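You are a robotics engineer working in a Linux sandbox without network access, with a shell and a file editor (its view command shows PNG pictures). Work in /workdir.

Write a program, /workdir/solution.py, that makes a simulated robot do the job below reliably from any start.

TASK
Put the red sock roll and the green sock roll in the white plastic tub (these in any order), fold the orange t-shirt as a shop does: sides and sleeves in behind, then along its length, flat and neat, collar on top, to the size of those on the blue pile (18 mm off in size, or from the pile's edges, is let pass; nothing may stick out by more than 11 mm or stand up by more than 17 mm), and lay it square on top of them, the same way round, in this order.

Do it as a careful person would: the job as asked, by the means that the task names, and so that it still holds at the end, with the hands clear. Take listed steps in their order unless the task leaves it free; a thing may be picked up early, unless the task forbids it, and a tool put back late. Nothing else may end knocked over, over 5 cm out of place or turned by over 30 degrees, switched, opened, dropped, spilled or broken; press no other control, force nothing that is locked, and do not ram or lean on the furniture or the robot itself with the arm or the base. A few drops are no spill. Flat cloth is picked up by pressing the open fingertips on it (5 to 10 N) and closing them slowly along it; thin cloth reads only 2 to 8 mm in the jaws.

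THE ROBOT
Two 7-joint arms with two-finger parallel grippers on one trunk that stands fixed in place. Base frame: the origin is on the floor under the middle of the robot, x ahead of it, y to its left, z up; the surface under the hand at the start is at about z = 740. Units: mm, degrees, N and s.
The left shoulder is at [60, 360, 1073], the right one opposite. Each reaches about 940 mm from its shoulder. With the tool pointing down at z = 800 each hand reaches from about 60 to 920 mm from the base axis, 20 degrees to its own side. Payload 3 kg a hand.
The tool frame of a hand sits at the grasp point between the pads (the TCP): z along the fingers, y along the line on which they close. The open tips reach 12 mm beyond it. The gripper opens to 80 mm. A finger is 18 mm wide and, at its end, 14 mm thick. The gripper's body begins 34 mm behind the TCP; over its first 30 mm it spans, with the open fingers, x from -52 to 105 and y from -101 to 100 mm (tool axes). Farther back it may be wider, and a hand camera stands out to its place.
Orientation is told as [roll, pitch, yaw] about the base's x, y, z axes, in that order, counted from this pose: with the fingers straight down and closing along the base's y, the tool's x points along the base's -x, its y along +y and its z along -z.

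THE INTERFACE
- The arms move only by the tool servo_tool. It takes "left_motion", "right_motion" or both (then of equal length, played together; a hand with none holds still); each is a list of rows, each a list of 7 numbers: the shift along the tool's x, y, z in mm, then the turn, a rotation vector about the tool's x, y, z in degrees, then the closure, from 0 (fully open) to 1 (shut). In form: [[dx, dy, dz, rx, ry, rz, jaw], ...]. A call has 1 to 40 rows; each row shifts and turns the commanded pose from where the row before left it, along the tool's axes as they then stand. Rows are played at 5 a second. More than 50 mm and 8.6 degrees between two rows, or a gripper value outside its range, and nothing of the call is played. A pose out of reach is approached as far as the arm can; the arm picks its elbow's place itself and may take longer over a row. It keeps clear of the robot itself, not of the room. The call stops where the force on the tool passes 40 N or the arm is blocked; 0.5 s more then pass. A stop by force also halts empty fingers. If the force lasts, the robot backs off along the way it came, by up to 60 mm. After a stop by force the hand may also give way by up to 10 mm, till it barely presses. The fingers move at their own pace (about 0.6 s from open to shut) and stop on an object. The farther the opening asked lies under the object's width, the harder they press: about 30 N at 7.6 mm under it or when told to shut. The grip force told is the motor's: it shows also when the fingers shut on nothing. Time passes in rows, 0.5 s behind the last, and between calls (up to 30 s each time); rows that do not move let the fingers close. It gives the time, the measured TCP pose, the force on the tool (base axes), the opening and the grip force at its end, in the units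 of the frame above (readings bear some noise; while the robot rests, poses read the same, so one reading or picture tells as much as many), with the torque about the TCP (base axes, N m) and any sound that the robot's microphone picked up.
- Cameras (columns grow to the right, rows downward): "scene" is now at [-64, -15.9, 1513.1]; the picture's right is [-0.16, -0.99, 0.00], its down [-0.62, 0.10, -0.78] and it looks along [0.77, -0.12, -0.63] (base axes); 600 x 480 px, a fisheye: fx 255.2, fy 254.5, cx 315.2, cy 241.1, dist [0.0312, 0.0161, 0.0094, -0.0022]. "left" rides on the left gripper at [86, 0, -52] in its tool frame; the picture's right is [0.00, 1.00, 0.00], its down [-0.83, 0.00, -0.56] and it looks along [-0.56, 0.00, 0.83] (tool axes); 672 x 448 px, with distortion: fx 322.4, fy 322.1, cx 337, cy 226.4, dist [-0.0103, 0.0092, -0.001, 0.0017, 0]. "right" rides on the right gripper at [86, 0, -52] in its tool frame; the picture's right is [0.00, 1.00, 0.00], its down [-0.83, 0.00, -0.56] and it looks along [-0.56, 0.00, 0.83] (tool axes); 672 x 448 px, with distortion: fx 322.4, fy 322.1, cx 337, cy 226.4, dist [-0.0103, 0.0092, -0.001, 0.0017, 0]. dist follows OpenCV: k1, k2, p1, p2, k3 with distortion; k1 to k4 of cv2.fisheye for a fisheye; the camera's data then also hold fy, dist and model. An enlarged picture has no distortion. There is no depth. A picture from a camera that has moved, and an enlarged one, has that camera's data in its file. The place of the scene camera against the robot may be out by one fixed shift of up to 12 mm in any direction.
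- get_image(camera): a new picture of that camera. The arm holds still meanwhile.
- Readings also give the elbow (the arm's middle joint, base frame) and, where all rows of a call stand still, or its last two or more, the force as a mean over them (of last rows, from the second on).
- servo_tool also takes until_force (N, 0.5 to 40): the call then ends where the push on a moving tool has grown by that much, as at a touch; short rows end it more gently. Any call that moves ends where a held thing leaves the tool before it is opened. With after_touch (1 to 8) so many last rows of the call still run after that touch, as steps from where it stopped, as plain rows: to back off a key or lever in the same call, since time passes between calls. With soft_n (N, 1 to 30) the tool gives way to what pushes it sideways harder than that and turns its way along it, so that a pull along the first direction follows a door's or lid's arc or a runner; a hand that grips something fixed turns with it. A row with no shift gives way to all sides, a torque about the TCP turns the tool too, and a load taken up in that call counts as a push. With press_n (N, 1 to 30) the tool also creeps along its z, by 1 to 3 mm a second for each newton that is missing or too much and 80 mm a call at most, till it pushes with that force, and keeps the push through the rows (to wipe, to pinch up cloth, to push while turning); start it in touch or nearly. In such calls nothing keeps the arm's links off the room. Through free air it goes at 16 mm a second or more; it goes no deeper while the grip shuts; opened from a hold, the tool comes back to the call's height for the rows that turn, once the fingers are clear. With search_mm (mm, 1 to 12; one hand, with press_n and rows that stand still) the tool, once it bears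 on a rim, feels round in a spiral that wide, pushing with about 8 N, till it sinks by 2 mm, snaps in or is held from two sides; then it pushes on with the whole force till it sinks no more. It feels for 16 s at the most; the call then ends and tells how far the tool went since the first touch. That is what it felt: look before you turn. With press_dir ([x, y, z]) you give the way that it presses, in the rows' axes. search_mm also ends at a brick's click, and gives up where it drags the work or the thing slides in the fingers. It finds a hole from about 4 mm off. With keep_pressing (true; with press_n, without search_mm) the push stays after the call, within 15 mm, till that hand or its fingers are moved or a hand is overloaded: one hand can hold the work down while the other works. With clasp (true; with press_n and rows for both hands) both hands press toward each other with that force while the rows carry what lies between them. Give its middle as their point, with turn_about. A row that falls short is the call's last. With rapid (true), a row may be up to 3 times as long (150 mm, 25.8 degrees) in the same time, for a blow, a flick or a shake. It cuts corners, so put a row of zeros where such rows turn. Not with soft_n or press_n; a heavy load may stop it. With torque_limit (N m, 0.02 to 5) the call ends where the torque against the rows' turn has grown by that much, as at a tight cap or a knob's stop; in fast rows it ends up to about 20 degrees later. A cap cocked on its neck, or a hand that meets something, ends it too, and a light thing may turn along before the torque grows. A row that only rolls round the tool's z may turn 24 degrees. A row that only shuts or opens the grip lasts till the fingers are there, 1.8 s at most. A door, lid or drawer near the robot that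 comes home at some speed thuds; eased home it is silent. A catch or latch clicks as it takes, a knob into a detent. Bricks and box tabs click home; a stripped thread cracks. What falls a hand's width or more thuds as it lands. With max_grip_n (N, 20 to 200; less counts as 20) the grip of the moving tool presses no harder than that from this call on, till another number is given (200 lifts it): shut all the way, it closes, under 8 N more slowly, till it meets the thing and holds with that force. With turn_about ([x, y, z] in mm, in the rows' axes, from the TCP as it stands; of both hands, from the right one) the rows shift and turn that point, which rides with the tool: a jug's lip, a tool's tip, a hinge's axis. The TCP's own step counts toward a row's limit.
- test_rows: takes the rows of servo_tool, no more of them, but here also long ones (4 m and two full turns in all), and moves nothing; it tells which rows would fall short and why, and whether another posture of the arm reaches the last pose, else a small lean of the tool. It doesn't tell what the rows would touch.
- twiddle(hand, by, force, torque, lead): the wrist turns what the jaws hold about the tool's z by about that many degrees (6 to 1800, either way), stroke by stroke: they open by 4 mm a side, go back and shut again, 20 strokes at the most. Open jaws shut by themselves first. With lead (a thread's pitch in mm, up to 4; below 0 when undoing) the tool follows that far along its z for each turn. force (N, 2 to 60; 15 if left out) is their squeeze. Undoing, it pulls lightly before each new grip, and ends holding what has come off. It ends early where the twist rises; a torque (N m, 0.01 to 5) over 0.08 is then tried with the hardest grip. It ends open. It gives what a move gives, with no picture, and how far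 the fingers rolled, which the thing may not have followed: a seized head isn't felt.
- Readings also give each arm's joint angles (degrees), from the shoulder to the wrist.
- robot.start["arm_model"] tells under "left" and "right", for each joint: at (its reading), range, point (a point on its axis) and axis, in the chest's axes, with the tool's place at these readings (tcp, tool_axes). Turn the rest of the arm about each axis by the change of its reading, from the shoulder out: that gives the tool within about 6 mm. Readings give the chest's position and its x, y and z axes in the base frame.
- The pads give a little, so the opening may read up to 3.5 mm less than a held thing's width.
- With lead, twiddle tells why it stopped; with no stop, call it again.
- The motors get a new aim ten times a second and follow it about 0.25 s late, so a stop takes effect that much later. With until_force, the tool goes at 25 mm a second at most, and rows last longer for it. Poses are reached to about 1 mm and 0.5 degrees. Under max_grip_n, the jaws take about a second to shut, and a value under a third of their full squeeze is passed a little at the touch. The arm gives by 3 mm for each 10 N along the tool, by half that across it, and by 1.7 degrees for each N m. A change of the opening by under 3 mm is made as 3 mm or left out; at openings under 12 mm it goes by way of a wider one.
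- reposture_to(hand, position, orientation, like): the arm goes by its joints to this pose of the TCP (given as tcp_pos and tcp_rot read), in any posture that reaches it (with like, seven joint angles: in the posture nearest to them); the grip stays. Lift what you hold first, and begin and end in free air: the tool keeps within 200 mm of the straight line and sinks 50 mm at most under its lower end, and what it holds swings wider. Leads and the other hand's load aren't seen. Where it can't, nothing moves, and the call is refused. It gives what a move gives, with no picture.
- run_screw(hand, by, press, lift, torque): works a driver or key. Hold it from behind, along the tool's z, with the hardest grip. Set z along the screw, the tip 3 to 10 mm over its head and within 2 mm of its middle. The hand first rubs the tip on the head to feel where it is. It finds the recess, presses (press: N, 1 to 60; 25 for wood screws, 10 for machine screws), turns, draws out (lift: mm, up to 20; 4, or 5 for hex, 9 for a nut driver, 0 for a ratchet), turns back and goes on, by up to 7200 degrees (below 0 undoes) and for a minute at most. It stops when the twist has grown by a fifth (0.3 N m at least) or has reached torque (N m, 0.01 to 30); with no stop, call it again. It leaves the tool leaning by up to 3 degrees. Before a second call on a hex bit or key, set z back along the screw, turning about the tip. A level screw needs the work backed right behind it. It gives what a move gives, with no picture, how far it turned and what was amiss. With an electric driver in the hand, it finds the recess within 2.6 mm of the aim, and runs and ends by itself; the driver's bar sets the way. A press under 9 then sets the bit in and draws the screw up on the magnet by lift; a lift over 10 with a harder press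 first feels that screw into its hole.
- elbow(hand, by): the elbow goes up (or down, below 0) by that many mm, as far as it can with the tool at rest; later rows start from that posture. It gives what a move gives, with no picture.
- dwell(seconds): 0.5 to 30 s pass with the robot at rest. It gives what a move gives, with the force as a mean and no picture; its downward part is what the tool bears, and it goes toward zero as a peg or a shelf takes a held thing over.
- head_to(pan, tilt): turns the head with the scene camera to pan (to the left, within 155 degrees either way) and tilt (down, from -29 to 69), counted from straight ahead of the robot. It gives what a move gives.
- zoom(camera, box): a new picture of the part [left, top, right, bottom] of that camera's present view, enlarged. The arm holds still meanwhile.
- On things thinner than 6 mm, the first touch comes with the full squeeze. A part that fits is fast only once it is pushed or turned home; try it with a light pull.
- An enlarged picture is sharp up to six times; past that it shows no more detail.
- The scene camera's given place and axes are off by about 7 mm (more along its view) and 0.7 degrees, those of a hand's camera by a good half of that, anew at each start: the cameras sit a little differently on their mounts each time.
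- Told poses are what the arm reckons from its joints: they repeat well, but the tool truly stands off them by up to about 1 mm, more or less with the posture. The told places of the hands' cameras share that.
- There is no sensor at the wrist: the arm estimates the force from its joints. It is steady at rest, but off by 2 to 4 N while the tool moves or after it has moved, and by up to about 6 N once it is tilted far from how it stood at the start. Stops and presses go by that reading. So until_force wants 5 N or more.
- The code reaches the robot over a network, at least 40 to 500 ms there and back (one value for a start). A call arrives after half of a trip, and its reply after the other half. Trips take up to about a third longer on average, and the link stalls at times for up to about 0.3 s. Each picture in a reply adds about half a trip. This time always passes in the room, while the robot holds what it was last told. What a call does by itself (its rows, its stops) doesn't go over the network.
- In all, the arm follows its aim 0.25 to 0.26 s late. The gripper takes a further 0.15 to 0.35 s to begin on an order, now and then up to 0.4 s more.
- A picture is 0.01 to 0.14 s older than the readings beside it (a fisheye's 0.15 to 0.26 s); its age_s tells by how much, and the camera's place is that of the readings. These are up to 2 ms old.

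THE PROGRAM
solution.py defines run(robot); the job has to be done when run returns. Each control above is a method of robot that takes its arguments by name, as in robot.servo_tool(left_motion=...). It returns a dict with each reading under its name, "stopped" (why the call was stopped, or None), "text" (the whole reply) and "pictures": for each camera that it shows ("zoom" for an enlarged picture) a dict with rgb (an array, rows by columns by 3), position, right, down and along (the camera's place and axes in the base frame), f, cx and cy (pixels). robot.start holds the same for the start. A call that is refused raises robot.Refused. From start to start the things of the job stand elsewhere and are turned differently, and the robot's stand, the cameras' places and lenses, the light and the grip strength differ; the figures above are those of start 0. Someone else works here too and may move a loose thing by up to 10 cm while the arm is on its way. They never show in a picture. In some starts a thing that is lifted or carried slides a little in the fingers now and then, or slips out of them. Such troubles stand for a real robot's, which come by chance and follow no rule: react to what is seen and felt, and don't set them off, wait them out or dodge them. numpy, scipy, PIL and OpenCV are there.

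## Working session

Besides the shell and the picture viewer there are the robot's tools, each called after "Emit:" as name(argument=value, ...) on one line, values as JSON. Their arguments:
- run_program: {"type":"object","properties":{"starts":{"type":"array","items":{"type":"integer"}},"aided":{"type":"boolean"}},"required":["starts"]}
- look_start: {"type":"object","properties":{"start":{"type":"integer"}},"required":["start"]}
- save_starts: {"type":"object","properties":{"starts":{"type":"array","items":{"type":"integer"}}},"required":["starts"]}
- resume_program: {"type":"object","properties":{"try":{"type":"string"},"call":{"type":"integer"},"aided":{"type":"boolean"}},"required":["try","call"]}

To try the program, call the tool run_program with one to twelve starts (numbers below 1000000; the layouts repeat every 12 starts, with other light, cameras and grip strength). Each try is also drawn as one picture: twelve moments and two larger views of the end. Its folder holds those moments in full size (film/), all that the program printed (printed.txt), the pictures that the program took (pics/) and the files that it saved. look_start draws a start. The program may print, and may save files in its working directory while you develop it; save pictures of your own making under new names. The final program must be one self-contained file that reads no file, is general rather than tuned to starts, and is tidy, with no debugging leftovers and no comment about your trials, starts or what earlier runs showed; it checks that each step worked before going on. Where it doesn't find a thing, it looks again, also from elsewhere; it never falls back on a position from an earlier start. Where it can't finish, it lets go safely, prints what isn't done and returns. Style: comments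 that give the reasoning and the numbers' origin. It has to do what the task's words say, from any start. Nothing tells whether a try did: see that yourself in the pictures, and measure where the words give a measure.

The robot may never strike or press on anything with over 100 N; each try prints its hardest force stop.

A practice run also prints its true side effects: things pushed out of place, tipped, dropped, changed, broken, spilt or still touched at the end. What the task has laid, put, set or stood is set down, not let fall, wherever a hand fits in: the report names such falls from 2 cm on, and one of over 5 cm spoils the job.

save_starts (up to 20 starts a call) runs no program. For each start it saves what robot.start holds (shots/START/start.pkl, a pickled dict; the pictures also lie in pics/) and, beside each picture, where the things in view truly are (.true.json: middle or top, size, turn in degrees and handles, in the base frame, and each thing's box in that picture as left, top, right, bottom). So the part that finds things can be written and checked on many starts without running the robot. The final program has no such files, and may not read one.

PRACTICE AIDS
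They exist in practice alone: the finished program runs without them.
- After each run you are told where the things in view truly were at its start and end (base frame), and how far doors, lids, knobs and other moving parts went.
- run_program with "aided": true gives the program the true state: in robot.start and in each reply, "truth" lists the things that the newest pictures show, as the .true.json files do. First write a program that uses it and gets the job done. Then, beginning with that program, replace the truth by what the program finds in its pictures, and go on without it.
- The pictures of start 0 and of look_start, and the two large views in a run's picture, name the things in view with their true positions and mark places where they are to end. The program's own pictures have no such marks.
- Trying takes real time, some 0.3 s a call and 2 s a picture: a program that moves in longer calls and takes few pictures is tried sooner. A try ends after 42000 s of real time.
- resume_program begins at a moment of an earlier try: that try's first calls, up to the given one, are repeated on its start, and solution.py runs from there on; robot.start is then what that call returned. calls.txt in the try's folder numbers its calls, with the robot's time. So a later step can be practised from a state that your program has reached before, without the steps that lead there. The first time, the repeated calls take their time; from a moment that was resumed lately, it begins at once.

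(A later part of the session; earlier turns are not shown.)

```bash
cd /workdir && cat src/j_run.py src/g_cloth.py src/d_cell.py
```

```text
# ---------------------------------------------------------------- the job


def take_off_pile(cell):
    """If the shirt lies on the pile, trail it onto the table to the left. Hung from a corner of its fold, it comes undone."""
    pile = cell.boxes["pile"]
    for _ in range(3):
        try:
            points = look(cell, "right", pile.middle[1], pile.top + 10).points
        except Trouble:
            return
        points = points[pile.gap(points) < -28]
        if len(points) * GRID ** 2 < 1000:
            return
        spot = points[np.argmax(points @ heading(pile.turn + 135))]
        pinch(cell, plies=2, right=pinch_pose(cell, "right", spot, pile.turn + 90, slack=40.0, level=pile.top))
        last = holding("right", 640, 240, 90)
        carry(cell, {"right": changed(cell.arms.at("right"), z=TABLE + 470), "left": cell.parked("left")},
              holding("right", 690, -20, 450), holding("right", 690, 0, 380), last, *release(last))


def fold_onto_pile(cell):
    """One attempt, from the shirt lying anyhow."""
    if "basket" in cell.home:
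        take_off_pile(cell)
    else:
        empty_basket(cell)
    make_room(cell)
    fold_near_side(cell, *open_out(cell))
    collar = fold_in_half(cell)
    check_packet(*see_packet(cell, collar)[:2], cell.leeway() + 9)    # the collar still stands out past the hem
    bring_pile(cell, collar)
    turn_onto_pile(cell, collar)
    check_stack(cell, cell.leeway() + 4)                              # seen from above, what stands up seems to stick out


def tidy_stack(cell):
    """Push the pile back to its place, flatten the shirt on it and measure that against the task's limits."""
    cell.move_pile("full pile", cell.home["pile"], 30.0)
    pat_flat(cell)
    check_stack(cell, 0.0)


def stack_shirt(cell):
    while True:
        try:
            fold_onto_pile(cell)
            try:
                return tidy_stack(cell)
            except Trouble as trouble:        # a second go at tidying risks less than folding anew
                print("The shirt is tidied again:", trouble)
                cell.rest()
                return tidy_stack(cell)
        except Trouble as trouble:
            if cell.leeway():
                raise
            print("The shirt is taken up again:", trouble)
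            let_go(cell)


def put_back(cell):
    """Return what was pushed aside. The task lets 50 mm and 30 degrees pass."""
    def astray(name):
        box, home = cell.boxes[name], cell.home.get(name, cell.boxes[name])
        return np.linalg.norm(box.middle - home.middle) > 38 or abs(wrap(box.turn - home.turn)) > 20

    if astray("basket"):
        cell.move_basket(cell.home["basket"], 28.0)
    if astray("pile"):
        cell.move_pile("full pile", cell.home["pile"], 30.0)
    for name in ("basket", "pile"):
        if astray(name):
            raise Trouble("the %s is out of place" % name)


def check_socks(cell):
    if len(socks_in_tub(cell, over_tub(cell, "right", OPEN))) < len(SOCKS):
        put_socks_away(cell)


def run(robot):
    cell = Cell(robot)
    try:
        cell.survey()
    except Trouble as trouble:
        print("Nothing is done:", trouble)
        return
    for step, undone in ((put_socks_away, "The sock rolls are not both in the tub"),
                         (stack_shirt, "The shirt does not lie neatly folded on the pile"),
                         (put_back, "What was pushed aside is not all back"),
                         (check_socks, "The sock rolls are not both seen in the tub at the end")):
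        try:
            step(cell)
            cell.rest()
        except (Trouble, Lost, robot.Refused) as trouble:
            print("%s: %s" % (undone, trouble))
            try:
                let_go(cell)
            except Trouble:
                cell.arms.go({h: changed(cell.arms.at(h), opening=OPEN) for h in HANDS})


# ---------------------------------------------------------------- handling cloth

PINCH_FORCE = 8.0                             # flat cloth wants 5 to 10 N
PINCH = 40.0                                  # opening that gathers a ridge of 20 mm between the pads
RIDGE = PINCH / 2
LOOSE = 48.0                                  # opening that lets a bunch of cloth go
AJAR = 16.0                                   # and one that just frees a ridge
LAYING_CANT, STROKE = 21.0, 45.0              # let go upright, a pinched edge stays standing or rolls back
PLY = 0.95                                    # what each ply of cloth adds to the reading of shut jaws


def pinch_pose(cell, hand, xy, ridge, opening=PINCH, slack=0.0, level=TABLE):
    """The best pose that pinches up a ridge with about that bearing at the flat point xy.

    The hand leans where reach or the things on the table ask for it, rather about the line of
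    closing than along it, since both tips should touch.
    """
    options = [(abs(tilt) + 3 * abs(cant) + 0.8 * abs(off) + 0.1 * abs(yaw - ridge), yaw, tilt, cant)
               for off in np.arange(-slack, slack + 1, 10.0) for k in range(-2, 3)
               for yaw in [ridge + off + 180 * k] if yaw_fits(hand, xy, yaw)
               for tilt in range(-36, 21, 4) for cant in (-12, -6, 0, 6, 12)]
    for _, yaw, tilt, cant in sorted(options):
        p = touching(pose(xy, level, yaw, opening, tilt * heading(yaw) + cant * across(heading(yaw))), level)
        if wrist_distance(hand, p) <= WRIST_REACH and clearance(p, cell.obstacles()) >= 5:
            return p
    raise Trouble("the %s hand cannot pinch at %s" % (hand, np.round(xy)))


def pinch(cell, plies=4, **grips):
    """Press the open tips on the cloth and shut them. A hand that caught too little tries again, wider and slower.

    A ridge of both the shirt's front and back has four plies. Held by one of them, the other would slide askew.
    """
    arms = cell.arms

    def above(height, speed):
        return {**{h: drawn_back(p, height) for h, p in grips.items()}, "speed": speed}

    arms.must(above(85, ROW_SHIFT), above(35, 25), above(8, 14))
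    used = {}
    for closing_rows, wider in ((1, 8.0), (3, 18.0), (3, None)):
        here = {h: arms.at(h) for h in grips}
        used.update({h: p[6] for h, p in here.items()})
        # Pressing creeps at 16 mm a second or more. Seven rows cover the last 8 mm and build up the force.
        if not arms.go({**here, "rows": 7}, {**{h: changed(p, opening=SHUT) for h, p in here.items()}, "rows": closing_rows},
                       press_n=PINCH_FORCE):
            arms.go({h: changed(arms.at(h), opening=SHUT) for h in grips})
        least = (plies - 1) * PLY if wider else 0.0
        grips = {h: p for h, p in grips.items() if not arms.holds(h) or arms.width(h) < least}
        if not grips:
            return used
        if wider:
            opened_wider = {h: changed(arms.at(h), opening=min(p[6] + wider, OPEN)) for h, p in grips.items()}
            arms.go({h: drawn_back(changed(p, opening=SHUT), 4) for h, p in opened_wider.items()},
                    {h: drawn_back(p, 4) for h, p in opened_wider.items()}, {h: drawn_back(p, 8) for h, p in opened_wider.items()})
    raise Trouble("a pinch caught no cloth")


def pinch_tip(cell, hand, tip, inward):
    """Take a corner of the shirt, with the ridge running into the cloth."""
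    ridge = -90 * SIDE[hand] + wrap(bearing(inward) + 90 * SIDE[hand])
    pinch(cell, **{hand: pinch_pose(cell, hand, tip + 17 * inward, ridge, 46.0, slack=40.0)})


def carry(cell, *legs, **options):
    """Move hands that hold the shirt, and make sure that they still do."""
    holding = [h for h in HANDS if cell.arms.holds(h)]
    done = cell.arms.go(*legs, **options)
    if not all(cell.arms.holds(h) for h in holding if cell.arms.opening[h] == SHUT):
        raise Trouble("the shirt slipped out of the fingers")
    if not done and not options:
        raise Trouble("a move with the shirt was cut short: %s" % (cell.arms.now["stopped"] or "out of reach"))
    return done


def release(poses):
    """The legs that let the cloth go at these poses and rise from it."""
    loose = {h: changed(p, opening=LOOSE) for h, p in poses.items() if h in HANDS}
    return [loose, {**{h: changed(p, z=p[2] + 40) for h, p in loose.items()}, "speed": 20},
            {h: changed(p, z=max(p[2] + 60, CLEAR)) for h, p in loose.items()}]


def canted(leg, forward, share=1.0):
    """The leg with the wrists leading that way, which tips the pinched edge forward."""
    return {**leg, **{h: changed(leg[h], lean=leg[h][4:6] - share * LAYING_CANT * forward) for h in HANDS}}


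def lay_off(leg, forward):
    """The legs that let a fold's edge go from canted hands, so that it falls that way.

    As the fingers open, the hands move on, and the rear finger, which is the higher one, strokes the edge down.
    """
    ajar = {h: changed(leg[h], opening=AJAR) for h in HANDS}
    wide = {h: changed(p, xy=p[:2] + STROKE * forward, opening=AJAR + 40) for h, p in ajar.items()}
    return [ajar, {**wide, "rows": 3}, {**{h: changed(p, z=p[2] + 40) for h, p in wide.items()}, "speed": 16},
            {h: changed(p, z=p[2] + 105) for h, p in wide.items()}]


def keep_one(cell):
    """Open and park the hands, but for one that has hold of the shirt. Returns that hand, or None."""
    arms = cell.arms
    kept = next((h for h in HANDS if arms.holds(h)), None)
    arms.go({h: changed(arms.at(h), opening=OPEN) for h in HANDS if h != kept})
    if kept:
        cell.travel(**{OTHER[kept]: cell.parked(OTHER[kept])})
    else:
        cell.rest()
    return kept


def look(cell, hand, y, z=TABLE + 3):
    return Sight(cell.view(hand, y), z, cell.front + 4)


# ---------------------------------------------------------------- the work place

CLEAR = TABLE + 115                           # tips at this height pass over all that is on the table
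PILE_SIZE = (241.0, 214.0)                    # the pile's footprint as seen, and the rounds of its edges
PATIENCE = 250.0                              # s after which the shirt is not taken up anew; an attempt takes about 400


class Cell:
    """The robot at its table: its arms, its corrected cameras and what it has found there."""

    def __init__(self, robot):
        self.robot = robot
        self.arms = Arms(robot)
        self.errors = {h: np.zeros(6) for h in HANDS}
        self.boxes = {}                       # where the things are now
        self.home = {}                        # where those were that have been pushed aside
        self.front = None                     # x of the table's front edge
        self.left_edge = np.inf               # y of its left edge
        self.lane = None                      # y of the middle of the shirt when it lies open
        self.hem = None                       # and of its hem

    def leeway(self):
        """By how much more than the task lets pass a fold may be off. Once time is short, a rough one is better than none."""
        return 20.0 if self.arms.now["time"] > PATIENCE else 0.0

    def picture(self, hand):
        raw = self.robot.get_image(camera=hand)["pictures"][hand]
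        return remounted(dict(raw, hand=hand, tool=tool_axes(self.arms.at(hand))), self.errors[hand])

    def parked(self, hand):
        """High on the hand's own side, out of the other's way."""
        return pose((500.0, 540.0 * SIDE[hand]), TABLE + 290)

    def viewpoint(self, hand, y, lean=-10.0):
        """Leaned back a little at this height, the camera sees from the table's front edge to x = 930."""
        y = np.clip(y * SIDE[hand], -100.0, 540.0) * SIDE[hand]
        return pose((670.0, y), TABLE + 363, lean=(lean, 0.0))

    def travel(self, **goals):
        """Take empty hands to poses in free air, rising first where they are low."""
        here = {h: self.arms.at(h) for h in goals}
        low = {h: changed(p, z=CLEAR) for h, p in here.items() if p[2] < CLEAR - 5}
        self.arms.must(*([low] if low else []), goals)

    def rest(self):
        """Part the empty hands, each toward its own side, and park them with their wrists unwound."""
        self.arms.go({h: changed(p, z=max(p[2], CLEAR)) for h in HANDS for p in [self.arms.at(h)]},
                     {h: changed(p, xy=(p[0], np.clip(p[1] + 130 * SIDE[h], -540, 540)), z=max(p[2], CLEAR + 50))
                      for h in HANDS for p in [self.arms.at(h)]})
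        for hand in HANDS:
            self.arms.reposture(hand, self.parked(hand), [0, -5, 0, 135, 0, 50, 0])

    def view_from(self, hand, p):
        goals, other = {hand: p}, OTHER[hand]
        if abs(self.arms.at(other)[1] - p[1]) < 330 and not self.arms.holds(other):
            goals[other] = self.parked(other)
        self.travel(**goals)
        return self.picture(hand)

    def view(self, hand, y, lean=-10.0):
        return self.view_from(hand, self.viewpoint(hand, y, lean))

    def view_down(self, hand, xy, level):
        """A picture from 320 mm straight above a point. The lean keeps the fingers out of a folded shirt's way."""
        return self.view_from(hand, pose(xy + np.array([45.0, 0.0]), level + 230, lean=(-20.0, 0.0)))

    def find(self, name, hand, picture=None):
        """Look for a thing: in the picture at hand, where it was last seen, then along the table."""
        box = find_box(picture, name, self.left_edge) if picture else None
        places = [(hand, self.boxes[name].middle[1])] if name in self.boxes else []
        places += [(h, y * SIDE[h]) for h in (hand, OTHER[hand]) for y in (330.0, 130.0, 530.0)]
        for h, y in places:
            # The middle of the view lies at x = 770 with the hand upright, and 6.4 mm farther for each degree of lean.
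            x = self.boxes[name].middle[0] if name in self.boxes else 860.0 if name == "tub" else 720.0
            first = np.clip((x - 770) / 6.4, -26.0, 14.0)
            for lean in (first, first + (12 if first > 0 else -10)):
                box = box or find_box(self.view(h, y, lean), name, self.left_edge)
        if box is None:
            raise Trouble("the %s was not found" % name)
        if "pile" in name and name in self.boxes:     # its outline does not tell its collar from its sides
            box = box.turned_like(self.boxes[name].turn)
        self.boxes[name] = box
        return box

    def survey(self):
        """Calibrate both hand cameras on the bare middle of the table, then find its edges and the things."""
        pictures = []
        for hand in HANDS:
            side = SIDE[hand]
            for goal in (pose((640.0, 130.0 * side), TABLE + 358, 0.0, lean=(-10.0, 0.0)),
                         pose((660.0, 60.0 * side), TABLE + 218, -90.0 * side),
                         pose((705.0, 40.0 * side), TABLE + 248, -180.0 * side, lean=(25.0, 0.0))):
                self.arms.must({hand: goal, OTHER[hand]: self.parked(OTHER[hand])})
                pictures.append(self.picture(hand))
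        self.errors = mount_errors(pictures)
        self.front = self.arms.front = table_edges(remounted(pictures[0], self.errors["left"]))[0]
        self.travel(**{h: self.viewpoint(h, 350.0 * SIDE[h], -6.0) for h in HANDS})
        picture = self.picture("left")
        self.left_edge = table_edges(picture)[1]
        self.find("basket", "left", picture)
        self.find("pile", "right", self.picture("right"))

    def obstacles(self):
        return [self.boxes[name] for name in ("basket", "pile", "tub") if name in self.boxes]

    def push(self, name, hand, contact, goal):
        """Bring the hand against a thing, push that to the box goal and look where it is.

        contact(box, play) is the hand's pose against the box, or that many mm short of it. Both
        open fingers bear on the thing, 94 mm apart, so that it takes the hand's turn as well.
        """
        arms, box = self.arms, self.boxes[name]
        self.home.setdefault(name.split()[-1], box)
        start, end = contact(box, 18.0), contact(goal, 0.0)
        self.travel(**{hand: changed(start, z=CLEAR + 20)})
        arms.must({hand: changed(start, z=box.top + 40), "speed": 30})
        if arms.go({hand: start}, until_force=12):
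            arms.go({hand: contact(box, 0.0), "speed": 9})
            # A light thing judders as it slides, which can trip the force stop. One that is blocked gets no farther.
            for _ in range(4):
                before = arms.at(hand)
                if arms.go({hand: end, "speed": 11}) or np.linalg.norm(arms.at(hand)[:2] - before[:2]) < 10:
                    break
            here = arms.at(hand)
            arms.go({hand: changed(here, xy=here[:2] + (contact(goal, 12.0) - end)[:2])})
            self.boxes[name] = goal.moved(goal.middle + here[:2] - end[:2], goal.turn)
        return self.find(name, hand)

    def move_basket(self, goal, within):
        """Push the empty basket away by its near wall, or draw it back by the inside of that wall."""
        def contact(box, play):
            # Half a finger is 9 mm. The tips reach 22 mm below the rim, so the body stays above it.
            beyond = -7 - play if way[0] > 0 else 20 + play
            return pose(box.middle + (beyond - box.length / 2) * heading(box.turn), box.top - 22, box.turn)

        for _ in range(3):
            way = goal.middle - self.boxes["basket"].middle
            if np.linalg.norm(way) > within:
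                self.push("basket", "left", contact, goal)

    def push_pile(self, name, face, goal):
        """Push the pile by its lower shirt, which carries what lies on it. The face is counted in quarter turns from the fold's."""
        # The folded shirts narrow toward the fold, so their sides slant by about 4 degrees.
        slant = (0, 86, 180, -86)[face]
        # The lean keeps all but the tips off the upper layers, and a full pile has more of them. The wrist
        # cannot wind so far that the camera is always on the outside, and over the pile it needs more lean.
        flip, lean = (0, 15.0) if wrap(goal.turn + slant) > -45 else (180, 22.0)
        lean += 9.0 * (name == "full pile")

        def contact(box, play):
            inward = wrap(box.turn + slant)
            xy = box.middle - (PILE_SIZE[face % 2] / 2 + 4 + play) * heading(inward)
            return pose(xy, TABLE + 11, inward + flip, OPEN, lean * heading(inward))

        seen = self.push(name, "right", contact, goal)
        self.boxes["pile"] = self.boxes["pile"].moved(seen.middle, seen.turn)

    def move_pile(self, name, goal, within):
        """Push the pile until it is seen within that many mm of the box goal, and half as many degrees."""
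        self.travel(left=self.parked("left"))
        for _ in range(4):
            box = self.boxes[name] = self.boxes["pile"]
            way = goal.middle - box.middle
            if np.linalg.norm(way) < within and abs(goal.turn - box.turn) < within / 2:
                return
            # The far face is out of reach.
            face = max((k for k in range(4) if heading(box.turn + 90 * k)[0] > -0.7), key=lambda k: way @ heading(box.turn + 90 * k))
            inward = heading(goal.turn + 90 * face)
            # It takes a run to steer the pile or to turn it. What is too much is pushed back next.
            run = max(1.5 * abs(way @ across(inward)), 2.5 * abs(goal.turn - box.turn))
            extra = max(0.0, run - way @ inward) if abs(inward[1]) > 0.7 else 0.0
            self.push_pile(name, face, goal.moved(goal.middle + extra * inward, goal.turn))
```

```bash
cd /workdir && cat src/a_head.py src/b_arms.py src/e_socks.py
```

```text
"""Put two sock rolls in the tub, fold the orange t-shirt and lay it on the blue pile."""
import cv2
import numpy as np
from scipy.ndimage import binary_fill_holes, map_coordinates
from scipy.optimize import least_squares
from scipy.spatial.transform import Rotation

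HANDS = ("left", "right")
OTHER = {"left": "right", "right": "left"}
SIDE = {"left": 1.0, "right": -1.0}           # sign of the arm's side along the base's y

TABLE = 740.0                                 # height of the top, from the robot's description
TIPS = 12.0                                   # the finger tips reach this far beyond the TCP
SHUT = 0.0                                    # jaw openings are given in mm throughout
OPEN = 80.0


class Trouble(Exception):
    """A step did not work and there is no safe way to go on with it."""


class Lost(Exception):
    """The shirt is out of reach for good."""


def unit(v):
    v = np.asarray(v, float)
    return v / (np.linalg.norm(v) + 1e-9)


def heading(degrees):
    return np.array([np.cos(np.radians(degrees)), np.sin(np.radians(degrees))])


def bearing(v):
    return float(np.degrees(np.arctan2(v[1], v[0])))


def across(v):
    """The flat vector a quarter turn to the left of v."""
    return np.array([-v[1], v[0]], float)


def wrap(degrees, period=360.0):
    return (degrees + period / 2) % period - period / 2


class Box:
    """An upright box on the table: middle, bearing of its length, length, width, top height."""

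    def __init__(self, middle, turn, length, width, top):
        self.middle, self.turn = np.asarray(middle, float), turn
        self.length, self.width, self.top = length, width, top

    def moved(self, middle, turn):
        return Box(middle, turn, self.length, self.width, self.top)

    def turned_like(self, turn):
        """The same box, with the side that points nearest to that bearing counted as its length."""
        quarters = round((turn - self.turn) / 90)
        sides = (self.width, self.length) if quarters % 2 else (self.length, self.width)
        return Box(self.middle, self.turn + 90 * quarters, *sides, self.top)

    def local(self, points):
        d = np.asarray(points, float)[..., :2] - self.middle
        return d @ heading(self.turn), d @ across(heading(self.turn))

    def gap(self, points):
        """Flat distance of points from the box, below zero inside it."""
        a, b = self.local(points)
        a, b = np.abs(a) - self.length / 2, np.abs(b) - self.width / 2
        return np.hypot(np.maximum(a, 0), np.maximum(b, 0)) + np.minimum(np.maximum(a, b), 0)

    def corners(self):
        a, b = heading(self.turn) * self.length / 2, across(heading(self.turn)) * self.width / 2
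        return self.middle + np.array([a + b, a - b, -a - b, -a + b])


# ---------------------------------------------------------------- arms
# A pose is [x, y, z, yaw, lean x, lean y, opening]. The place is that between the finger tips.
# The fingers point down, are turned by yaw about the vertical, and their tips are then swung by
# the lean (degrees) toward that flat direction. Unlike a rotation matrix this keeps count of
# which way round the wrist is wound. The camera is on the side opposite to heading(yaw).

DOWN = np.diag([-1.0, 1.0, -1.0])             # tool axes with the fingers down and yaw 0
CAMERA = np.array([86.0, 0.0, -52.0])         # a hand camera's told place in the tool's axes
ROW_SHIFT, ROW_TURN = 47.0, 8.3               # just under the limits of a row, 50 mm and 8.6 degrees
# From the arm model: the wrist centre lies 219 mm behind the tips and 88 mm to the side, and is
# 719 mm from the shoulder with the elbow straight. The margin keeps the elbow a little bent.
WRIST_BACK, WRIST_ASIDE, WRIST_REACH = 219.0, 88.0, 706.0


def shoulder(hand):
    return np.array([60.0, 360.0 * SIDE[hand], 1073.0])


def pose(xy, z, yaw=0.0, opening=OPEN, lean=(0.0, 0.0)):
    return np.array([xy[0], xy[1], z, yaw, lean[0], lean[1], opening], float)


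def changed(p, xy=None, z=None, yaw=None, opening=None, lean=None):
    """A copy of pose p with the named parts replaced."""
    return pose(p[:2] if xy is None else xy, p[2] if z is None else z, p[3] if yaw is None else yaw,
                p[6] if opening is None else opening, p[4:6] if lean is None else lean)


def swing(lean):
    return Rotation.from_rotvec([lean[1], -lean[0], 0.0], degrees=True).as_matrix()


def tool_axes(p):
    return swing(p[4:6]) @ Rotation.from_euler("z", p[3], degrees=True).as_matrix() @ DOWN


def tcp(p):
    return p[:3] - TIPS * tool_axes(p)[:, 2]


def drawn_back(p, distance):
    """Pose p, drawn back along its fingers."""
    return np.r_[p[:3] - distance * tool_axes(p)[:, 2], p[3:]]


def touching(p, level=TABLE):
    """Pose p at the height at which the lowest corner of its fingers, 18 by 14 mm, meets the level."""
    axes = tool_axes(p)
    return changed(p, z=level + 9 * abs(axes[2, 0]) + (p[6] / 2 + 14) * abs(axes[2, 1]))


def wrist_distance(hand, p):
    along = tool_axes(p)[:, 2]
    out = p[:3] - WRIST_BACK * along - shoulder(hand)
    return np.linalg.norm(out - WRIST_ASIDE * unit(out - (out @ along) * along))


def reachable(hand, p, front=0.0):
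    """Pose p, leaned away from the shoulder as the arm's length needs.

    It is raised if the gripper's body would then touch the table, which begins at x = front.
    """
    away = unit(p[:2] - shoulder(hand)[:2])
    for extra in range(71):
        q = changed(p, lean=p[4:6] + extra * away)
        if wrist_distance(hand, q) <= WRIST_REACH:
            body = body_points(q)
            return changed(q, z=q[2] + TABLE + 4 - body[body[:, 0] > front - 25, 2].min(initial=TABLE + 4))
    raise Trouble("the %s hand cannot reach %s" % (hand, np.round(p[:3])))


def yaw_fits(hand, xy, yaw):
    """The last joint turns 209 degrees one way and 119 the other, counted from the arm's plane."""
    turn = (yaw - bearing(np.asarray(xy) - shoulder(hand)[:2])) * SIDE[hand]
    return -197.0 < turn < 107.0


# The underside of the gripper's body and of its camera, in the tool's axes.
BODY = np.array([(x, y, -34.0) for x in (-34, 0, 34) for y in np.linspace(-101, 101, 9)]
                + [(-52, y, -50.0) for y in (-40, 0, 40)]
                + [(x, y, -34.0) for x in (65, 85, 105) for y in (-25, 0, 25)])


def body_points(p):
    return tcp(p) + BODY @ tool_axes(p).T


def clearance(p, boxes):
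    """Least distance of the hand, but for its tips, from the table and from the boxes on it."""
    fingers = [(x, s * (p[6] / 2 + d), z) for x in (-10, 10) for s in (-1, 1) for d, z in ((16, 0.0), (32, -22.0))]
    points = tcp(p) + np.vstack([BODY, fingers]) @ tool_axes(p).T
    least = points[:, 2].min() - TABLE
    for box in boxes:
        least = min(least, np.maximum(box.gap(points), points[:, 2] - box.top).min())
    return least


class Arms:
    """Moves both hands through poses given in the base frame."""

    def __init__(self, robot):
        self.robot = robot
        self.now = robot.start
        self.front = 0.0                      # x of the table's front edge, once it is known
        self.yaw = {h: 0.0 for h in HANDS}
        self.opening = {h: min(self.width(h), OPEN) for h in HANDS}

    def width(self, hand):
        return self.now[hand + "_width"]

    def holds(self, hand):
        """Cloth reads 2 to 8 mm in shut jaws, empty ones read 0."""
        return self.opening[hand] == SHUT and self.width(hand) > 0.8

    def at(self, hand):
        """The measured pose, with the opening last asked for."""
        axes = Rotation.from_euler("xyz", self.now[hand + "_tcp_rot"], degrees=True).as_matrix() @ DOWN
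        lean = unit(axes[:2, 2]) * np.degrees(np.arccos(np.clip(-axes[2, 2], -1, 1)))
        yaw = bearing((swing(lean).T @ axes @ DOWN)[:2, 0])
        yaw = self.yaw[hand] + wrap(yaw - self.yaw[hand])
        return np.array([*(self.now[hand + "_tcp_pos"] + TIPS * axes[:, 2]), yaw, *lean, self.opening[hand]])

    def _rows(self, hand, poses):
        rows, last = [], self.at(hand)
        for p in poses:
            axes = tool_axes(last)
            turn = Rotation.from_matrix(axes.T @ tool_axes(p)).as_rotvec(degrees=True)
            rows.append([float(v) for v in (*(axes.T @ (tcp(p) - tcp(last))), *turn, np.clip(1 - p[6] / OPEN, 0, 1))])
            last = p
        return rows

    def _leg(self, begin, end, rows, speed):
        """Equal steps for all hands from one set of poses to the next, each within a row's limits."""
        for hand in begin:
            rows = max(rows, int(np.ceil(np.linalg.norm(end[hand][:3] - begin[hand][:3]) / speed)))
        while True:
            steps = {}
            for hand in begin:
                line = [begin[hand] + (end[hand] - begin[hand]) * k / rows for k in range(rows + 1)]
                steps[hand] = [line[0]] + [reachable(hand, p, self.front) for p in line[1:]]
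            turn = max(np.degrees(Rotation.from_matrix(tool_axes(p).T @ tool_axes(q)).magnitude())
                       for s in steps.values() for p, q in zip(s, s[1:]))
            wound = max(abs(end[h][3] - begin[h][3]) / rows for h in begin)
            if max(turn, wound) <= ROW_TURN or rows > 60:
                return {hand: s[1:] for hand, s in steps.items()}
            rows += 1

    def go(self, *legs, **options):
        """Play legs, each {hand: pose} with an optional "speed" (mm a row) or least number of "rows".

        A hand that a leg does not name stays where it is. Returns False if a call was cut short.
        """
        hands = [h for h in HANDS if any(h in leg for leg in legs)]
        path = {h: [] for h in hands}
        last = {h: self.at(h) for h in hands}
        for leg in legs:
            end = {h: leg.get(h, last[h]) for h in hands}
            steps = self._leg(last, end, leg.get("rows", 1), leg.get("speed", ROW_SHIFT))
            for hand in hands:
                path[hand] += steps[hand]
                last[hand] = steps[hand][-1]
        for k in range(0, len(path[hands[0]]), 40):
            part = {h: path[h][k:k + 40] for h in hands}
            try:
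                self.now = self.robot.servo_tool(**{h + "_motion": self._rows(h, part[h]) for h in hands}, **options)
            except self.robot.Refused as refusal:
                raise Trouble("a move was refused: %s" % refusal) from None
            off = {h: np.linalg.norm([tcp(p) - self.now[h + "_tcp_pos"] for p in part[h]], axis=1) for h in hands}
            cut = bool(self.now["stopped"]) or "out of reach" in self.now["text"]
            reached = int(np.argmin(sum(off.values()))) if cut else -1
            for hand in hands:
                self.yaw[hand], self.opening[hand] = part[hand][reached][3], round(part[hand][reached][6], 3)
            if cut:
                return False
        return True

    def must(self, *legs, **options):
        if not self.go(*legs, **options):
            raise Trouble("a move was cut short: %s" % (self.now["stopped"] or "out of reach"))

    def reposture(self, hand, p, like):
        """Take an empty hand through free air to pose p, in the posture nearest to those joint angles."""
        angles = Rotation.from_matrix(tool_axes(p) @ DOWN).as_euler("xyz", degrees=True)
        try:
            self.now = self.robot.reposture_to(hand=hand, position=tcp(p).tolist(), orientation=angles.tolist(), like=like)
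            self.yaw[hand] = p[3]
        except self.robot.Refused:
            self.must({hand: changed(p, opening=self.opening[hand])})

    def raise_elbows(self, hands=HANDS):
        """The elbows drift from move to move. At their highest they leave the most room between the arms."""
        for hand in hands:
            self.now = self.robot.elbow(hand=hand, by=200)


# ---------------------------------------------------------------- socks
# The tub stands at the end of the arm's reach. The hand gets there only leaning outward, and it
# can lean only with its camera on the far side. So a roll is taken across its width with that
# lean, turned to point away from the robot and set down in one half of the tub.

SOCKS = ("red sock roll", "green sock roll")
SOCK_SLOT = 35.0                              # half a roll and some play from the tub's middle
SOCK_FREE = 60.0                              # a roll is 53 mm wide when the jaws stop squeezing it
SOCK_OFFSET = 6.0                             # gripped this far toward its near end, for reach
SOCK_LEAN = 26.0


def over_tub(cell, hand, opening):
    """Look down into the tub from above its near side, and note where it stands now.

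    A held roll hides the lower half of the picture. What is left spans 210 mm of the table, so
    a tub that was moved may take a second look from farther out or in.
    """
    tub = cell.boxes["tub"]
    out = unit(tub.middle - shoulder(hand)[:2])
    for short in (120.0, 60.0, 180.0, 230.0):
        cell.travel(**{hand: pose(tub.middle - short * out, TABLE + 310, bearing(out) - 180 * SIDE[hand], opening, 25 * out)})
        picture = cell.picture(hand)
        seen = find_box(picture, "tub")
        if seen:
            cell.boxes["tub"] = seen
            return picture
    raise Trouble("the tub is out of sight")


def socks_in_tub(cell, picture):
    """The middles of the rolls that lie in the tub."""
    inside = {}
    for name in SOCKS:
        points = points_of(opened(plan(picture, TABLE + 30, coloured(picture, THINGS[name][0])) > 0.5, 3))
        # A wall or the other roll may hide much of a roll, whose outline has 3000 mm2.
        if len(points) * GRID ** 2 > 500 and cell.boxes["tub"].gap(np.median(points, axis=0)) < -8:
            inside[name] = np.median(points, axis=0)
    return inside


def sock_grip(cell, hand, sock, others):
    """The best grip on a roll, and whether it is across its width. Where that has no room, it is by its ends."""
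    pile = cell.boxes["pile"]
    level = pile.top if pile.gap(sock.middle) < 0 else TABLE
    options = []
    for crosswise, opening, cost in ((True, 76.0, 0.0), (True, 64.0, 4.0), (False, OPEN, 25.0)):
        # The camera goes to the side that needs the least winding of the wrist.
        yaw = -100 * SIDE[hand] + wrap(sock.turn + 90 * (not crosswise) + 100 * SIDE[hand], 180)
        for lean in np.arange(SOCK_LEAN, -1.0, -2.0):
            p = reachable(hand, pose(sock.middle + crosswise * SOCK_OFFSET * heading(yaw), level + 15, yaw, opening, -lean * heading(yaw)))
            p[2] = max(p[2], touching(p, level)[2] + 3)
            # A cant lifts one finger off the roll's middle. The lean is wanted in the tub.
            cant, room = abs(p[4:6] @ across(heading(yaw))), clearance(p, cell.obstacles() + others)
            options.append((cost + 1.5 * cant + 0.4 * (SOCK_LEAN - lean) + 6 * max(0.0, 5 - room), len(options), p, crosswise))
    return min(options)[2:]


def move_sock_aside(cell, hand, others):
    """Set the held roll down where there is room all round it, well within reach and lying along the table."""
    arms, here = cell.arms, cell.arms.at(hand)
    spots = [np.array([cell.front + x, here[1] + y]) for x in (90.0, 160.0) for y in (0.0, -100.0, 100.0, 200.0)]
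    spot = max(spots, key=lambda s: min(90.0, *(box.gap(s) for box in cell.obstacles() + others)))
    down = pose(spot, TABLE + 16, 180 * round(here[3] / 180), SHUT)
    arms.must({hand: changed(down, z=CLEAR)}, {hand: changed(down, z=down[2] + 25), "speed": 25})
    arms.go({hand: down, "speed": 8}, until_force=7)
    arms.go({hand: changed(arms.at(hand), opening=OPEN)})
    return spot


def take_sock(cell, hand, name):
    """Take a roll across its width. False if the hand ends empty."""
    arms = cell.arms
    sock = cell.find(name, hand)
    for _ in range(5):
        # A last look from close by, in case the roll was moved while the arm was on its way.
        out = unit(sock.middle - shoulder(hand)[:2])
        picture = cell.view_from(hand, pose(sock.middle - 70 * out, TABLE + 190, bearing(out)))
        before, sock = sock, cell.find(name, hand, picture)
        if np.linalg.norm(sock.middle - before.middle) > 30:
            continue
        other = coloured(picture, THINGS[SOCKS[name == SOCKS[0]]][0]) * unhidden(picture)
        others = [box_round(points_of(patch), sock.top) for patch in patches(opened(plan(picture, TABLE + 22, other) > 0.5, 3), 400.0)]
        grip, crosswise = sock_grip(cell, hand, sock, others)
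        note("sock", sock, *others, grip, crosswise)
        arms.must({hand: changed(grip, z=grip[2] + 110)}, {hand: changed(grip, z=grip[2] + 50)})
        arms.go({hand: grip, "speed": 10}, until_force=10)
        if arms.at(hand)[2] < grip[2] + 8:
            arms.go({hand: changed(arms.at(hand), opening=SHUT)})
        arms.go({hand: changed(arms.at(hand), z=grip[2] + 100), "speed": 30})
        if not arms.holds(hand) or crosswise:
            return arms.holds(hand)
        cell.boxes[name] = sock.moved(move_sock_aside(cell, hand, others), 90.0)
        sock = cell.find(name, hand)
    return False


def set_sock_down(cell, hand, taken):
    """Set the held roll in the half of the tub that is free. Returns without it if it was lost."""
    arms = cell.arms
    over_tub(cell, hand, SHUT)
    tub = cell.boxes["tub"]
    along = heading(tub.turn)
    out = across(along) * np.sign(across(along) @ (tub.middle - shoulder(hand)[:2]))
    slots = [tub.middle + s * SOCK_SLOT * along for s in (-1, 1)]
    slot = max(slots, key=lambda s: min([np.linalg.norm(s - t) for t in taken] or [np.linalg.norm(s - shoulder(hand)[:2])]))
    # The tub is 119 mm wide inside and the roll 64 mm long, so the roll may lie 12 mm short of the middle.
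    spot = pose(slot - (12 + SOCK_OFFSET) * out, TABLE + 19, arms.at(hand)[3], SHUT, SOCK_LEAN * out)
    spot[3] += wrap(bearing(-out) - spot[3])
    # With more lean the gripper's body comes down to the rim, and the roll is let go some mm higher.
    spot[2] += max(0.0, tub.top + 2 - body_points(reachable(hand, spot))[:, 2].min())
    arms.must({hand: changed(spot, z=TABLE + 100)}, {hand: changed(spot, z=TABLE + 68), "speed": 20})
    if arms.holds(hand):
        arms.go({hand: spot, "speed": 8}, until_force=7)
        arms.go({hand: changed(arms.at(hand), opening=SOCK_FREE)})
    arms.must({hand: changed(arms.at(hand), z=CLEAR), "speed": 25})


def put_socks_away(cell, hand="right"):
    cell.find("tub", hand)
    inside = {}
    for attempt in range(8):
        left_out = [name for name in SOCKS if name not in inside]
        if not left_out:
            return
        name = left_out[attempt % len(left_out)]
        try:
            if take_sock(cell, hand, name):
                set_sock_down(cell, hand, list(inside.values()))
        except Trouble as trouble:
            print("socks:", trouble)
        if cell.arms.holds(hand):
            move_sock_aside(cell, hand, [])
        inside = socks_in_tub(cell, over_tub(cell, hand, OPEN))
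    raise Trouble("the sock rolls are not both in the tub")
```

```bash
cd /workdir && cat src/c_vision.py; ls src; cat src/x25.py src/x26.py; cat src/starts.py | head -30
```

```text
# ---------------------------------------------------------------- seeing
# Pictures are redrawn as plans: views from straight above of a level plane, GRID mm to a pixel,
# with the far side up and the robot's left on the left.

GRID = 1.5
PLAN_X = 1270.0 - GRID * np.arange(560)
PLAN_Y = 750.0 - GRID * np.arange(1060)


def project(picture, points):
    """Column and row at which points of the base frame appear in a picture."""
    d = np.asarray(points, float) - picture["position"]
    depth = np.maximum(d @ picture["along"], 1e-6)
    x, y = d @ picture["right"] / depth, d @ picture["down"] / depth
    if picture.get("model") == "fisheye":
        r = np.hypot(x, y) + 1e-9
        t, k = np.arctan(r), picture["dist"]
        s = t * (1 + k[0] * t ** 2 + k[1] * t ** 4 + k[2] * t ** 6 + k[3] * t ** 8) / r
        x, y = x * s, y * s
    elif "dist" in picture:
        k1, k2, p1, p2, k3 = picture["dist"]
        r2 = np.minimum(x * x + y * y, 4.0)
        s = 1 + k1 * r2 + k2 * r2 ** 2 + k3 * r2 ** 3
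        x, y = (x * s + 2 * p1 * x * y + p2 * (r2 + 2 * x * x), y * s + p1 * (r2 + 2 * y * y) + 2 * p2 * x * y)
    return picture["cx"] + picture["f"] * x, picture["cy"] + picture.get("fy", picture["f"]) * y


def to_base(rows, columns):
    return np.stack([PLAN_X[0] - GRID * np.asarray(rows), PLAN_Y[0] - GRID * np.asarray(columns)], -1)


def to_plan(points):
    """Column and row in a plan of flat points."""
    points = np.asarray(points, float)
    return np.stack([(PLAN_Y[0] - points[..., 1]) / GRID, (PLAN_X[0] - points[..., 0]) / GRID], -1)


def plan(picture, z, layer):
    """A layer (an array the size of the picture) redrawn on the level plane at height z."""
    grid = np.stack(np.broadcast_arrays(PLAN_X[:, None], PLAN_Y[None, :], z), -1).astype(np.float32)
    u, v = project(picture, grid)
    return cv2.remap(layer, u.astype(np.float32), v.astype(np.float32), cv2.INTER_LINEAR)


def unhidden(picture):
    """Pixels of a hand camera that its own open fingers, low on both sides, cannot cover."""
    v, u = np.indices(picture["rgb"].shape[:2])
    down, aside = (v - picture["cy"]) / picture["f"], np.abs(u - picture["cx"]) / picture["f"]
    return (down < 0.245) | (aside < 0.32) | (aside > 0.4 + down)


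def tints(picture):
    """Log red/green, log blue/green and log brightness, each less that of the wooden top.

    Ratios do not change in a shadow, and taking the wood's off removes the camera's colour cast.
    """
    logs = np.log(cv2.GaussianBlur(picture["rgb"], (0, 0), 0.7).astype(np.float32) + 3)
    t = np.dstack([logs[..., 0] - logs[..., 1], logs[..., 2] - logs[..., 1], logs[..., 1]])
    # The wood is sought among the pixels that show the plane of the top within the arms' reach.
    # Under all casts its ratios lie near 0.22 and -0.33, so the search starts there.
    u, v = project(picture, np.mgrid[560:1100:6, -450:350:6, TABLE:TABLE + 1].reshape(3, -1).T)
    seen = (u >= 0) & (u < t.shape[1]) & (v >= 0) & (v < t.shape[0])
    some, wood = t[v[seen].astype(int), u[seen].astype(int)], np.array([0.22, -0.33, 4.8])
    for spread in (0.13, 0.09, 0.06):
        near = (np.abs(some[:, :2] - wood[:2]).max(1) < spread) & (some[:, 2] > 4.0)
        if near.sum() > 50:
            wood = np.median(some[near], axis=0)
    return t - wood.astype(np.float32)


def coloured(picture, colour):
    """Mask of a colour. The bounds lie about half way between its tints and the wood's (0, 0)."""
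    red, blue, light = np.moveaxis(tints(picture), -1, 0)
    if colour == "orange":                    # tints about (0.16, -0.41)
        mask = (red - blue > 0.27) & (blue < -0.14) & (red > -0.02) & (red < 0.45) & (light > -2.0)
    elif colour == "red":                     # (0.73, 0.23)
        mask = (red > 0.42) & (light > -1.8)
    elif colour == "green":                   # (-0.66, -0.15)
        mask = (red < -0.3) & (blue < 0.12) & (red + blue < -0.35) & (light > -1.8)
    elif colour == "blue":                    # (-0.48, 0.6), against grey as well
        mask = (blue - red > 0.72) & (blue > 0.35)
    elif colour == "warm":                    # against the grey wall; seen from the side, orange cloth shines like wood
        mask = red - blue > -0.15
    elif colour == "wood":
        mask = (np.abs(red) < 0.13) & (np.abs(blue) < 0.14) & (light > -1.0)
    else:                                     # white or grey, (-0.2, 0.25)
        mask = (blue - red > 0.2) & (blue - red < 0.72) & (blue > 0.08) & (light > -1.6)
    return mask.astype(np.float32)


def patches(mask, least):
    """The connected patches of a plan mask with at least that area (mm2), largest first."""
    count, labels, stats, _ = cv2.connectedComponentsWithStats(mask.astype(np.uint8), connectivity=4)
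    order = sorted(range(1, count), key=lambda k: -stats[k, cv2.CC_STAT_AREA])
    return [labels == k for k in order if stats[k, cv2.CC_STAT_AREA] * GRID ** 2 >= least]


def points_of(mask):
    return to_base(*np.nonzero(mask))


def opened(mask, size):
    disc = cv2.getStructuringElement(cv2.MORPH_ELLIPSE, (size, size))
    return cv2.morphologyEx(mask.astype(np.uint8), cv2.MORPH_OPEN, disc) > 0


def box_round(points, top):
    middle, (a, b), turn = cv2.minAreaRect(points.astype(np.float32))
    return Box(middle, wrap(turn if a >= b else turn + 90, 180), max(a, b) + GRID, min(a, b) + GRID, top)


# Colour, the lowest and highest level of its outline, its top, its rough length and width, and by
# what share these may be off. A roll is oval, so its width depends on how it lies.
THINGS = {
    "red sock roll": ("red", 754.0, 770.0, 785.0, 66.0, 42.0, 0.4),
    "green sock roll": ("green", 754.0, 770.0, 785.0, 66.0, 42.0, 0.4),
    "tub": ("grey", 750.0, 785.0, 785.0, 182.0, 129.0, 0.25),
    "basket": ("grey", 750.0, 800.0, 800.0, 310.0, 234.0, 0.15),
    "pile": ("blue", 750.0, 776.0, 781.0, 230.0, 207.0, 0.2),
    "full pile": ("blue", 750.0, 790.0, 781.0, 240.0, 214.0, 0.45),
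}
# What lies in or on a thing belongs to its footprint.
CONTENTS = {"basket": ("orange",), "tub": ("red", "green"), "full pile": ("orange",)}


def find_box(picture, name, left_edge=np.inf):
    """The footprint of a thing that is wholly in view, or None.

    Redrawn at its top's height, a thing's sides smear toward the camera; redrawn at its foot's,
    away from it. What both plans share is the footprint. Past the table's left edge lies the room,
    which is as grey as the basket.
    """
    colour, low, high, top, length, width, leeway = THINGS[name]
    mask, clear = coloured(picture, colour), unhidden(picture).astype(np.float32)
    for content in CONTENTS.get(name, ()):
        mask = np.maximum(mask, cv2.dilate(coloured(picture, content), np.ones((5, 5))))
    shared = (plan(picture, low, mask * clear) > 0.5) & (plan(picture, high, mask * clear) > 0.5) & (PLAN_Y < left_edge)
    unseen = np.minimum(plan(picture, low, clear), plan(picture, high, clear)) < 0.5
    unseen = cv2.dilate(unseen.astype(np.uint8), np.ones((5, 5))) > 0
    for patch in patches(opened(binary_fill_holes(shared), 19 if name == "basket" else 3), 0.45 * length * width):
        box = box_round(points_of(patch), top)
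        # A thing that touches the edge of the view may be cut off, so its size must fit closely.
        allowed = 0.06 if (patch & unseen).any() else leeway
        if max(abs(box.length / length - 1), abs(box.width / width - 1)) < allowed:
            return box
    return None


def table_edges(picture):
    """The front and the left edge of the top, as far as the picture shows it."""
    top = points_of(patches(opened(plan(picture, TABLE, coloured(picture, "wood")) > 0.5, 7), 0.0)[0])
    return np.percentile(top[:, 0], 0.3) - GRID, np.percentile(top[:, 1], 99.85) + GRID


def remounted(picture, error):
    """The picture's camera data corrected by a mount error (shift in mm, turn in degrees; tool axes)."""
    tool = picture["tool"]
    turn = tool @ Rotation.from_rotvec(error[3:], degrees=True).as_matrix() @ tool.T
    return dict(picture, position=picture["position"] + tool @ error[:3],
                **{axis: turn @ picture[axis] for axis in ("right", "down", "along")})


def wood_grain(picture):
    """The grain of the bare top in the plan, and where it can be trusted."""
    t = tints(picture)
    bare = (np.abs(t[..., :2]).max(-1) < 0.16) & unhidden(picture)
    bare = cv2.morphologyEx(bare.astype(np.uint8), cv2.MORPH_CLOSE, np.ones((3, 3)))
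    light = plan(picture, TABLE, np.ascontiguousarray(t[..., 2]))
    trusted = cv2.erode((plan(picture, TABLE, bare.astype(np.float32)) > 0.9).astype(np.uint8), np.ones((13, 13)))
    return (cv2.GaussianBlur(light, (0, 0), 0.8) - cv2.GaussianBlur(light, (0, 0), 4.0)) * trusted, trusted


def grain_matches(first, second, half=22, search=18):
    """Pairs of flat points that show the same spot of grain in two plans, with how sharply they fit."""
    (grain, trusted), (other, also) = first, second
    share = cv2.blur((trusted & also).astype(np.float32), (2 * half + 1, 2 * half + 1))
    edge, pairs = half + search, []
    for i in range(edge, share.shape[0] - edge, half):
        for j in range(edge, share.shape[1] - edge, half):
            if share[i, j] < 0.9:
                continue
            score = cv2.matchTemplate(other[i - edge:i + edge + 1, j - edge:j + edge + 1],
                                      grain[i - half:i + half + 1, j - half:j + half + 1], cv2.TM_CCORR_NORMED)
            r, c = np.unravel_index(np.argmax(score), score.shape)
            if score[r, c] < 0.4 or min(r, c) == 0 or max(r, c) == 2 * search:
                continue
            # A parabola through the peak gives its place between pixels and its sharpness.
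            before, after = np.array([score[r - 1, c], score[r, c - 1]]), np.array([score[r + 1, c], score[r, c + 1]])
            bend = 2 * score[r, c] - before - after + 1e-6
            shift = np.array([r, c]) - search + (after - before) / (2 * bend)
            pairs.append((to_base(i, j), to_base(i + shift[0], j + shift[1]), np.sqrt(bend)))
    return pairs


def mount_errors(pictures):
    """Each hand camera's error on its mount, from views of the top with the wrists turned differently.

    The told places are off by about 4 mm and 0.4 degrees, which is over 10 mm on the table. The
    true mounts are those with which all views put each spot of grain in the same place.
    """
    part = {"left": slice(0, 6), "right": slice(6, 12)}
    likely = np.tile([4.0] * 3 + [0.4] * 3, 2)
    errors = np.zeros(12)
    for search in (18, 5):
        views = [remounted(p, errors[part[p["hand"]]]) for p in pictures]
        grains = [wood_grain(v) for v in views]
        links = []
        for a in range(len(views)):
            for b in range(a):
                pairs = grain_matches(grains[a], grains[b], search=search)
                if pairs:
                    here, there, weight = map(np.array, zip(*pairs))
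                    rays = [(np.c_[flat, np.full(len(flat), TABLE)] - views[k]["position"]) @ camera_axes(views[k])
                            for k, flat in ((a, here), (b, there))]
                    links.append((a, b, *rays, weight))
        if not links:
            break

        def misfit(trial):
            cameras = [remounted(p, trial[part[p["hand"]]]) for p in pictures]
            rest = [(on_table(cameras[a], ra) - on_table(cameras[b], rb)) * w * 3 for a, b, ra, rb, w in links]
            return np.concatenate([r.ravel() for r in rest] + [trial / likely])

        errors = least_squares(misfit, errors, loss="cauchy" if search < 10 else "soft_l1", x_scale=likely).x
    return {hand: errors[part[hand]] for hand in HANDS}


def camera_axes(picture):
    return np.stack([picture["right"], picture["down"], picture["along"]], 1)


def on_table(picture, rays):
    rays = rays @ camera_axes(picture).T
    return picture["position"][:2] + rays[:, :2] * ((TABLE - picture["position"][2]) / rays[:, 2:])


def skyline(pictures, box):
    """Flat points within a box, and how high above its top the cloth may stand there by all of some level pictures."""
    along, aside, height = np.mgrid[-box.length / 2:box.length / 2:3.0, -box.width / 2:box.width / 2:3.0, 20:75.0]
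    flat = box.middle + along[..., None] * heading(box.turn) + aside[..., None] * across(heading(box.turn))
    points = np.concatenate([flat, box.top + height[..., None]], -1)
    for picture in pictures:
        # Widened a little, a thin flap falls on the same point in all pictures.
        cloth = cv2.dilate(coloured(picture, "warm") * unhidden(picture), np.ones((1, 5)))
        height = height * (map_coordinates(cloth, project(picture, points)[::-1], order=1) > 0.5)
    return flat[:, :, 0].reshape(-1, 2), height.max(-1).ravel()
a_head.py
b_arms.py
base0.py
c_vision.py
d_cell.py
e_socks.py
f_outline.py
g_cloth.py
h_open.py
i_fold.py
j_run.py
spy.py
starts.py
state.py
x1.py
x10.py
x11.py
x12.py
x13.py
x14.py
x15.py
x16.py
x17.py
x18.py
x19.py
x2.py
x20.py
x21.py
x22.py
x23.py
x24.py
x25.py
x26.py
x3.py
x4.py
x5.py
x6.py
x7.py
x8.py
x9.py

def note(what, *a): pass

def note(what, *a): pass
HEAD = False
def which(robot):
    for n, p in STARTS.items():
        if np.linalg.norm(np.array(p) - np.r_[robot.start["left_tcp_pos"], robot.start["right_tcp_pos"]]) < 2: return n
ORDER = [12, 24, 13, 25, 19, 31, 32, 33, 34, 15, 27, 28]
class FakeSight:
    def __init__(s, shift): s.shift = shift
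    def edge(s, lie, side, a, b): return np.array([side * 103.4 + s.shift] * 2)
    def ends(s, lie, aside): return np.array([-127.0, 124.0])
class Done(Exception): pass
def pinch(cell, plies=4, **grips):
    arms = cell.arms
    def above(height, speed):
        return {**{h: drawn_back(p, height) for h, p in grips.items()}, "speed": speed}
    print("grips", *[np.round(p, 1) for p in grips.values()])
    arms.must(above(85, ROW_SHIFT), above(35, 25), above(8, 14))
    arms.must({h: changed(drawn_back(p, 2), opening=SHUT) for h, p in grips.items()})
    return {h: p[6] for h, p in grips.items()}
_n = [0]
def carry(cell, *legs, **k):
    cell.arms.must(*legs)
    _n[0] += 1
    if _n[0] == 2: raise Done()
def left_behind(*a): return False
def run(robot):
    global see_packet, WRIST_REACH, APART
    i = ORDER.index(which(robot)); v = i // 2
    shift = -8.0 if v == 1 else 0.0
    if v == 2: WRIST_REACH -= 8
    if v == 3: STANCE["right"] = (8.0, -6.0, 30.0)
    if v == 4: STANCE["right"] = (2.0, -6.0, 27.0)
    if v == 5: APART = 186.0
    cell = Cell(robot); cell.front = cell.arms.front = 530.0
    cell.rest()
    cell.boxes["pile"] = Box((678, -215), 3, 231, 208, 781.0)
    for x, y, t in [[(673.2, 118, 92.8), (680, 118, 90), (640, 112, 89)], [(669, 118, 93), (688, 120, 93), (664, 132, 93)]][i % 2]:
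        box = Box((x, y), t, 253, 211, TABLE); lie = Lie(box.middle, t)
        see_packet = lambda c, collar: (FakeSight(shift), box, lie)
        _n[0] = 0
        try:
            cell.view_down("left", box.middle, TABLE + 40)
            turn_onto_pile(cell, Lie(lie.at((0, -130.0)), 90.0))
        except Done:
            print("RESULT v%d" % v, x, y, t, "ok")
        except Trouble as e:
            print("RESULT v%d" % v, x, y, t, "FAILED at carry", _n[0], [l for l in cell.arms.now["text"].split("\n") if "reach" in l or "stop" in l][:2])
        cell.arms.go({h: changed(cell.arms.at(h), opening=OPEN) for h in HANDS})
        cell.rest()
    raise SystemError("probe over")
STARTS = {12: [485.4, 258.2, 1062.3, 611.2, -235.1, 1056.7], 13: [604.5, 237.2, 1019.7, 591.6, -205.0, 1027.5], 14: [566.4, 95.6, 1105.5, 583.3, -332.5, 1013.5], 15: [643.2, 238.5, 1067.3, 522.7, -262.2, 1103.9], 16: [516.0, 186.2, 1020.0, 610.3, -277.3, 1012.6], 17: [582.9, 203.3, 1080.1, 572.1, -347.0, 1093.2], 18: [421.1, 352.2, 1103.4, 573.2, -154.5, 1096.7], 19: [582.4, 236.3, 1067.0, 575.2, -223.7, 1081.9], 24: [526.1, 197.3, 1065.5, 587.4, -239.8, 1087.0], 25: [620.2, 259.4, 1079.1, 618.3, -219.8, 1066.9], 26: [580.3, 160.1, 1065.9, 309.9, -697.5, 1008.0], 27: [490.2, 197.6, 1022.4, 597.4, -257.2, 1006.0], 28: [650.5, 228.8, 1063.1, 578.4, -285.2, 1036.9], 29: [637.6, 265.0, 1101.0, 587.9, -219.8, 1093.9], 30: [586.4, 365.8, 1063.0, 541.5, -127.5, 1034.3], 31: [448.1, 259.1, 1024.7, 541.2, -256.4, 1049.3], 32: [554.1, 239.0, 1020.0, 640.6, -197.7, 1020.6], 33: [531.1, 180.0, 1042.5, 469.8, -232.9, 1107.8], 34: [479.0, 236.2, 1049.5, 582.5, -160.9, 1042.4], 35: [524.2, 132.5, 1049.1, 543.7, -393.9, 1005.3]}
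```

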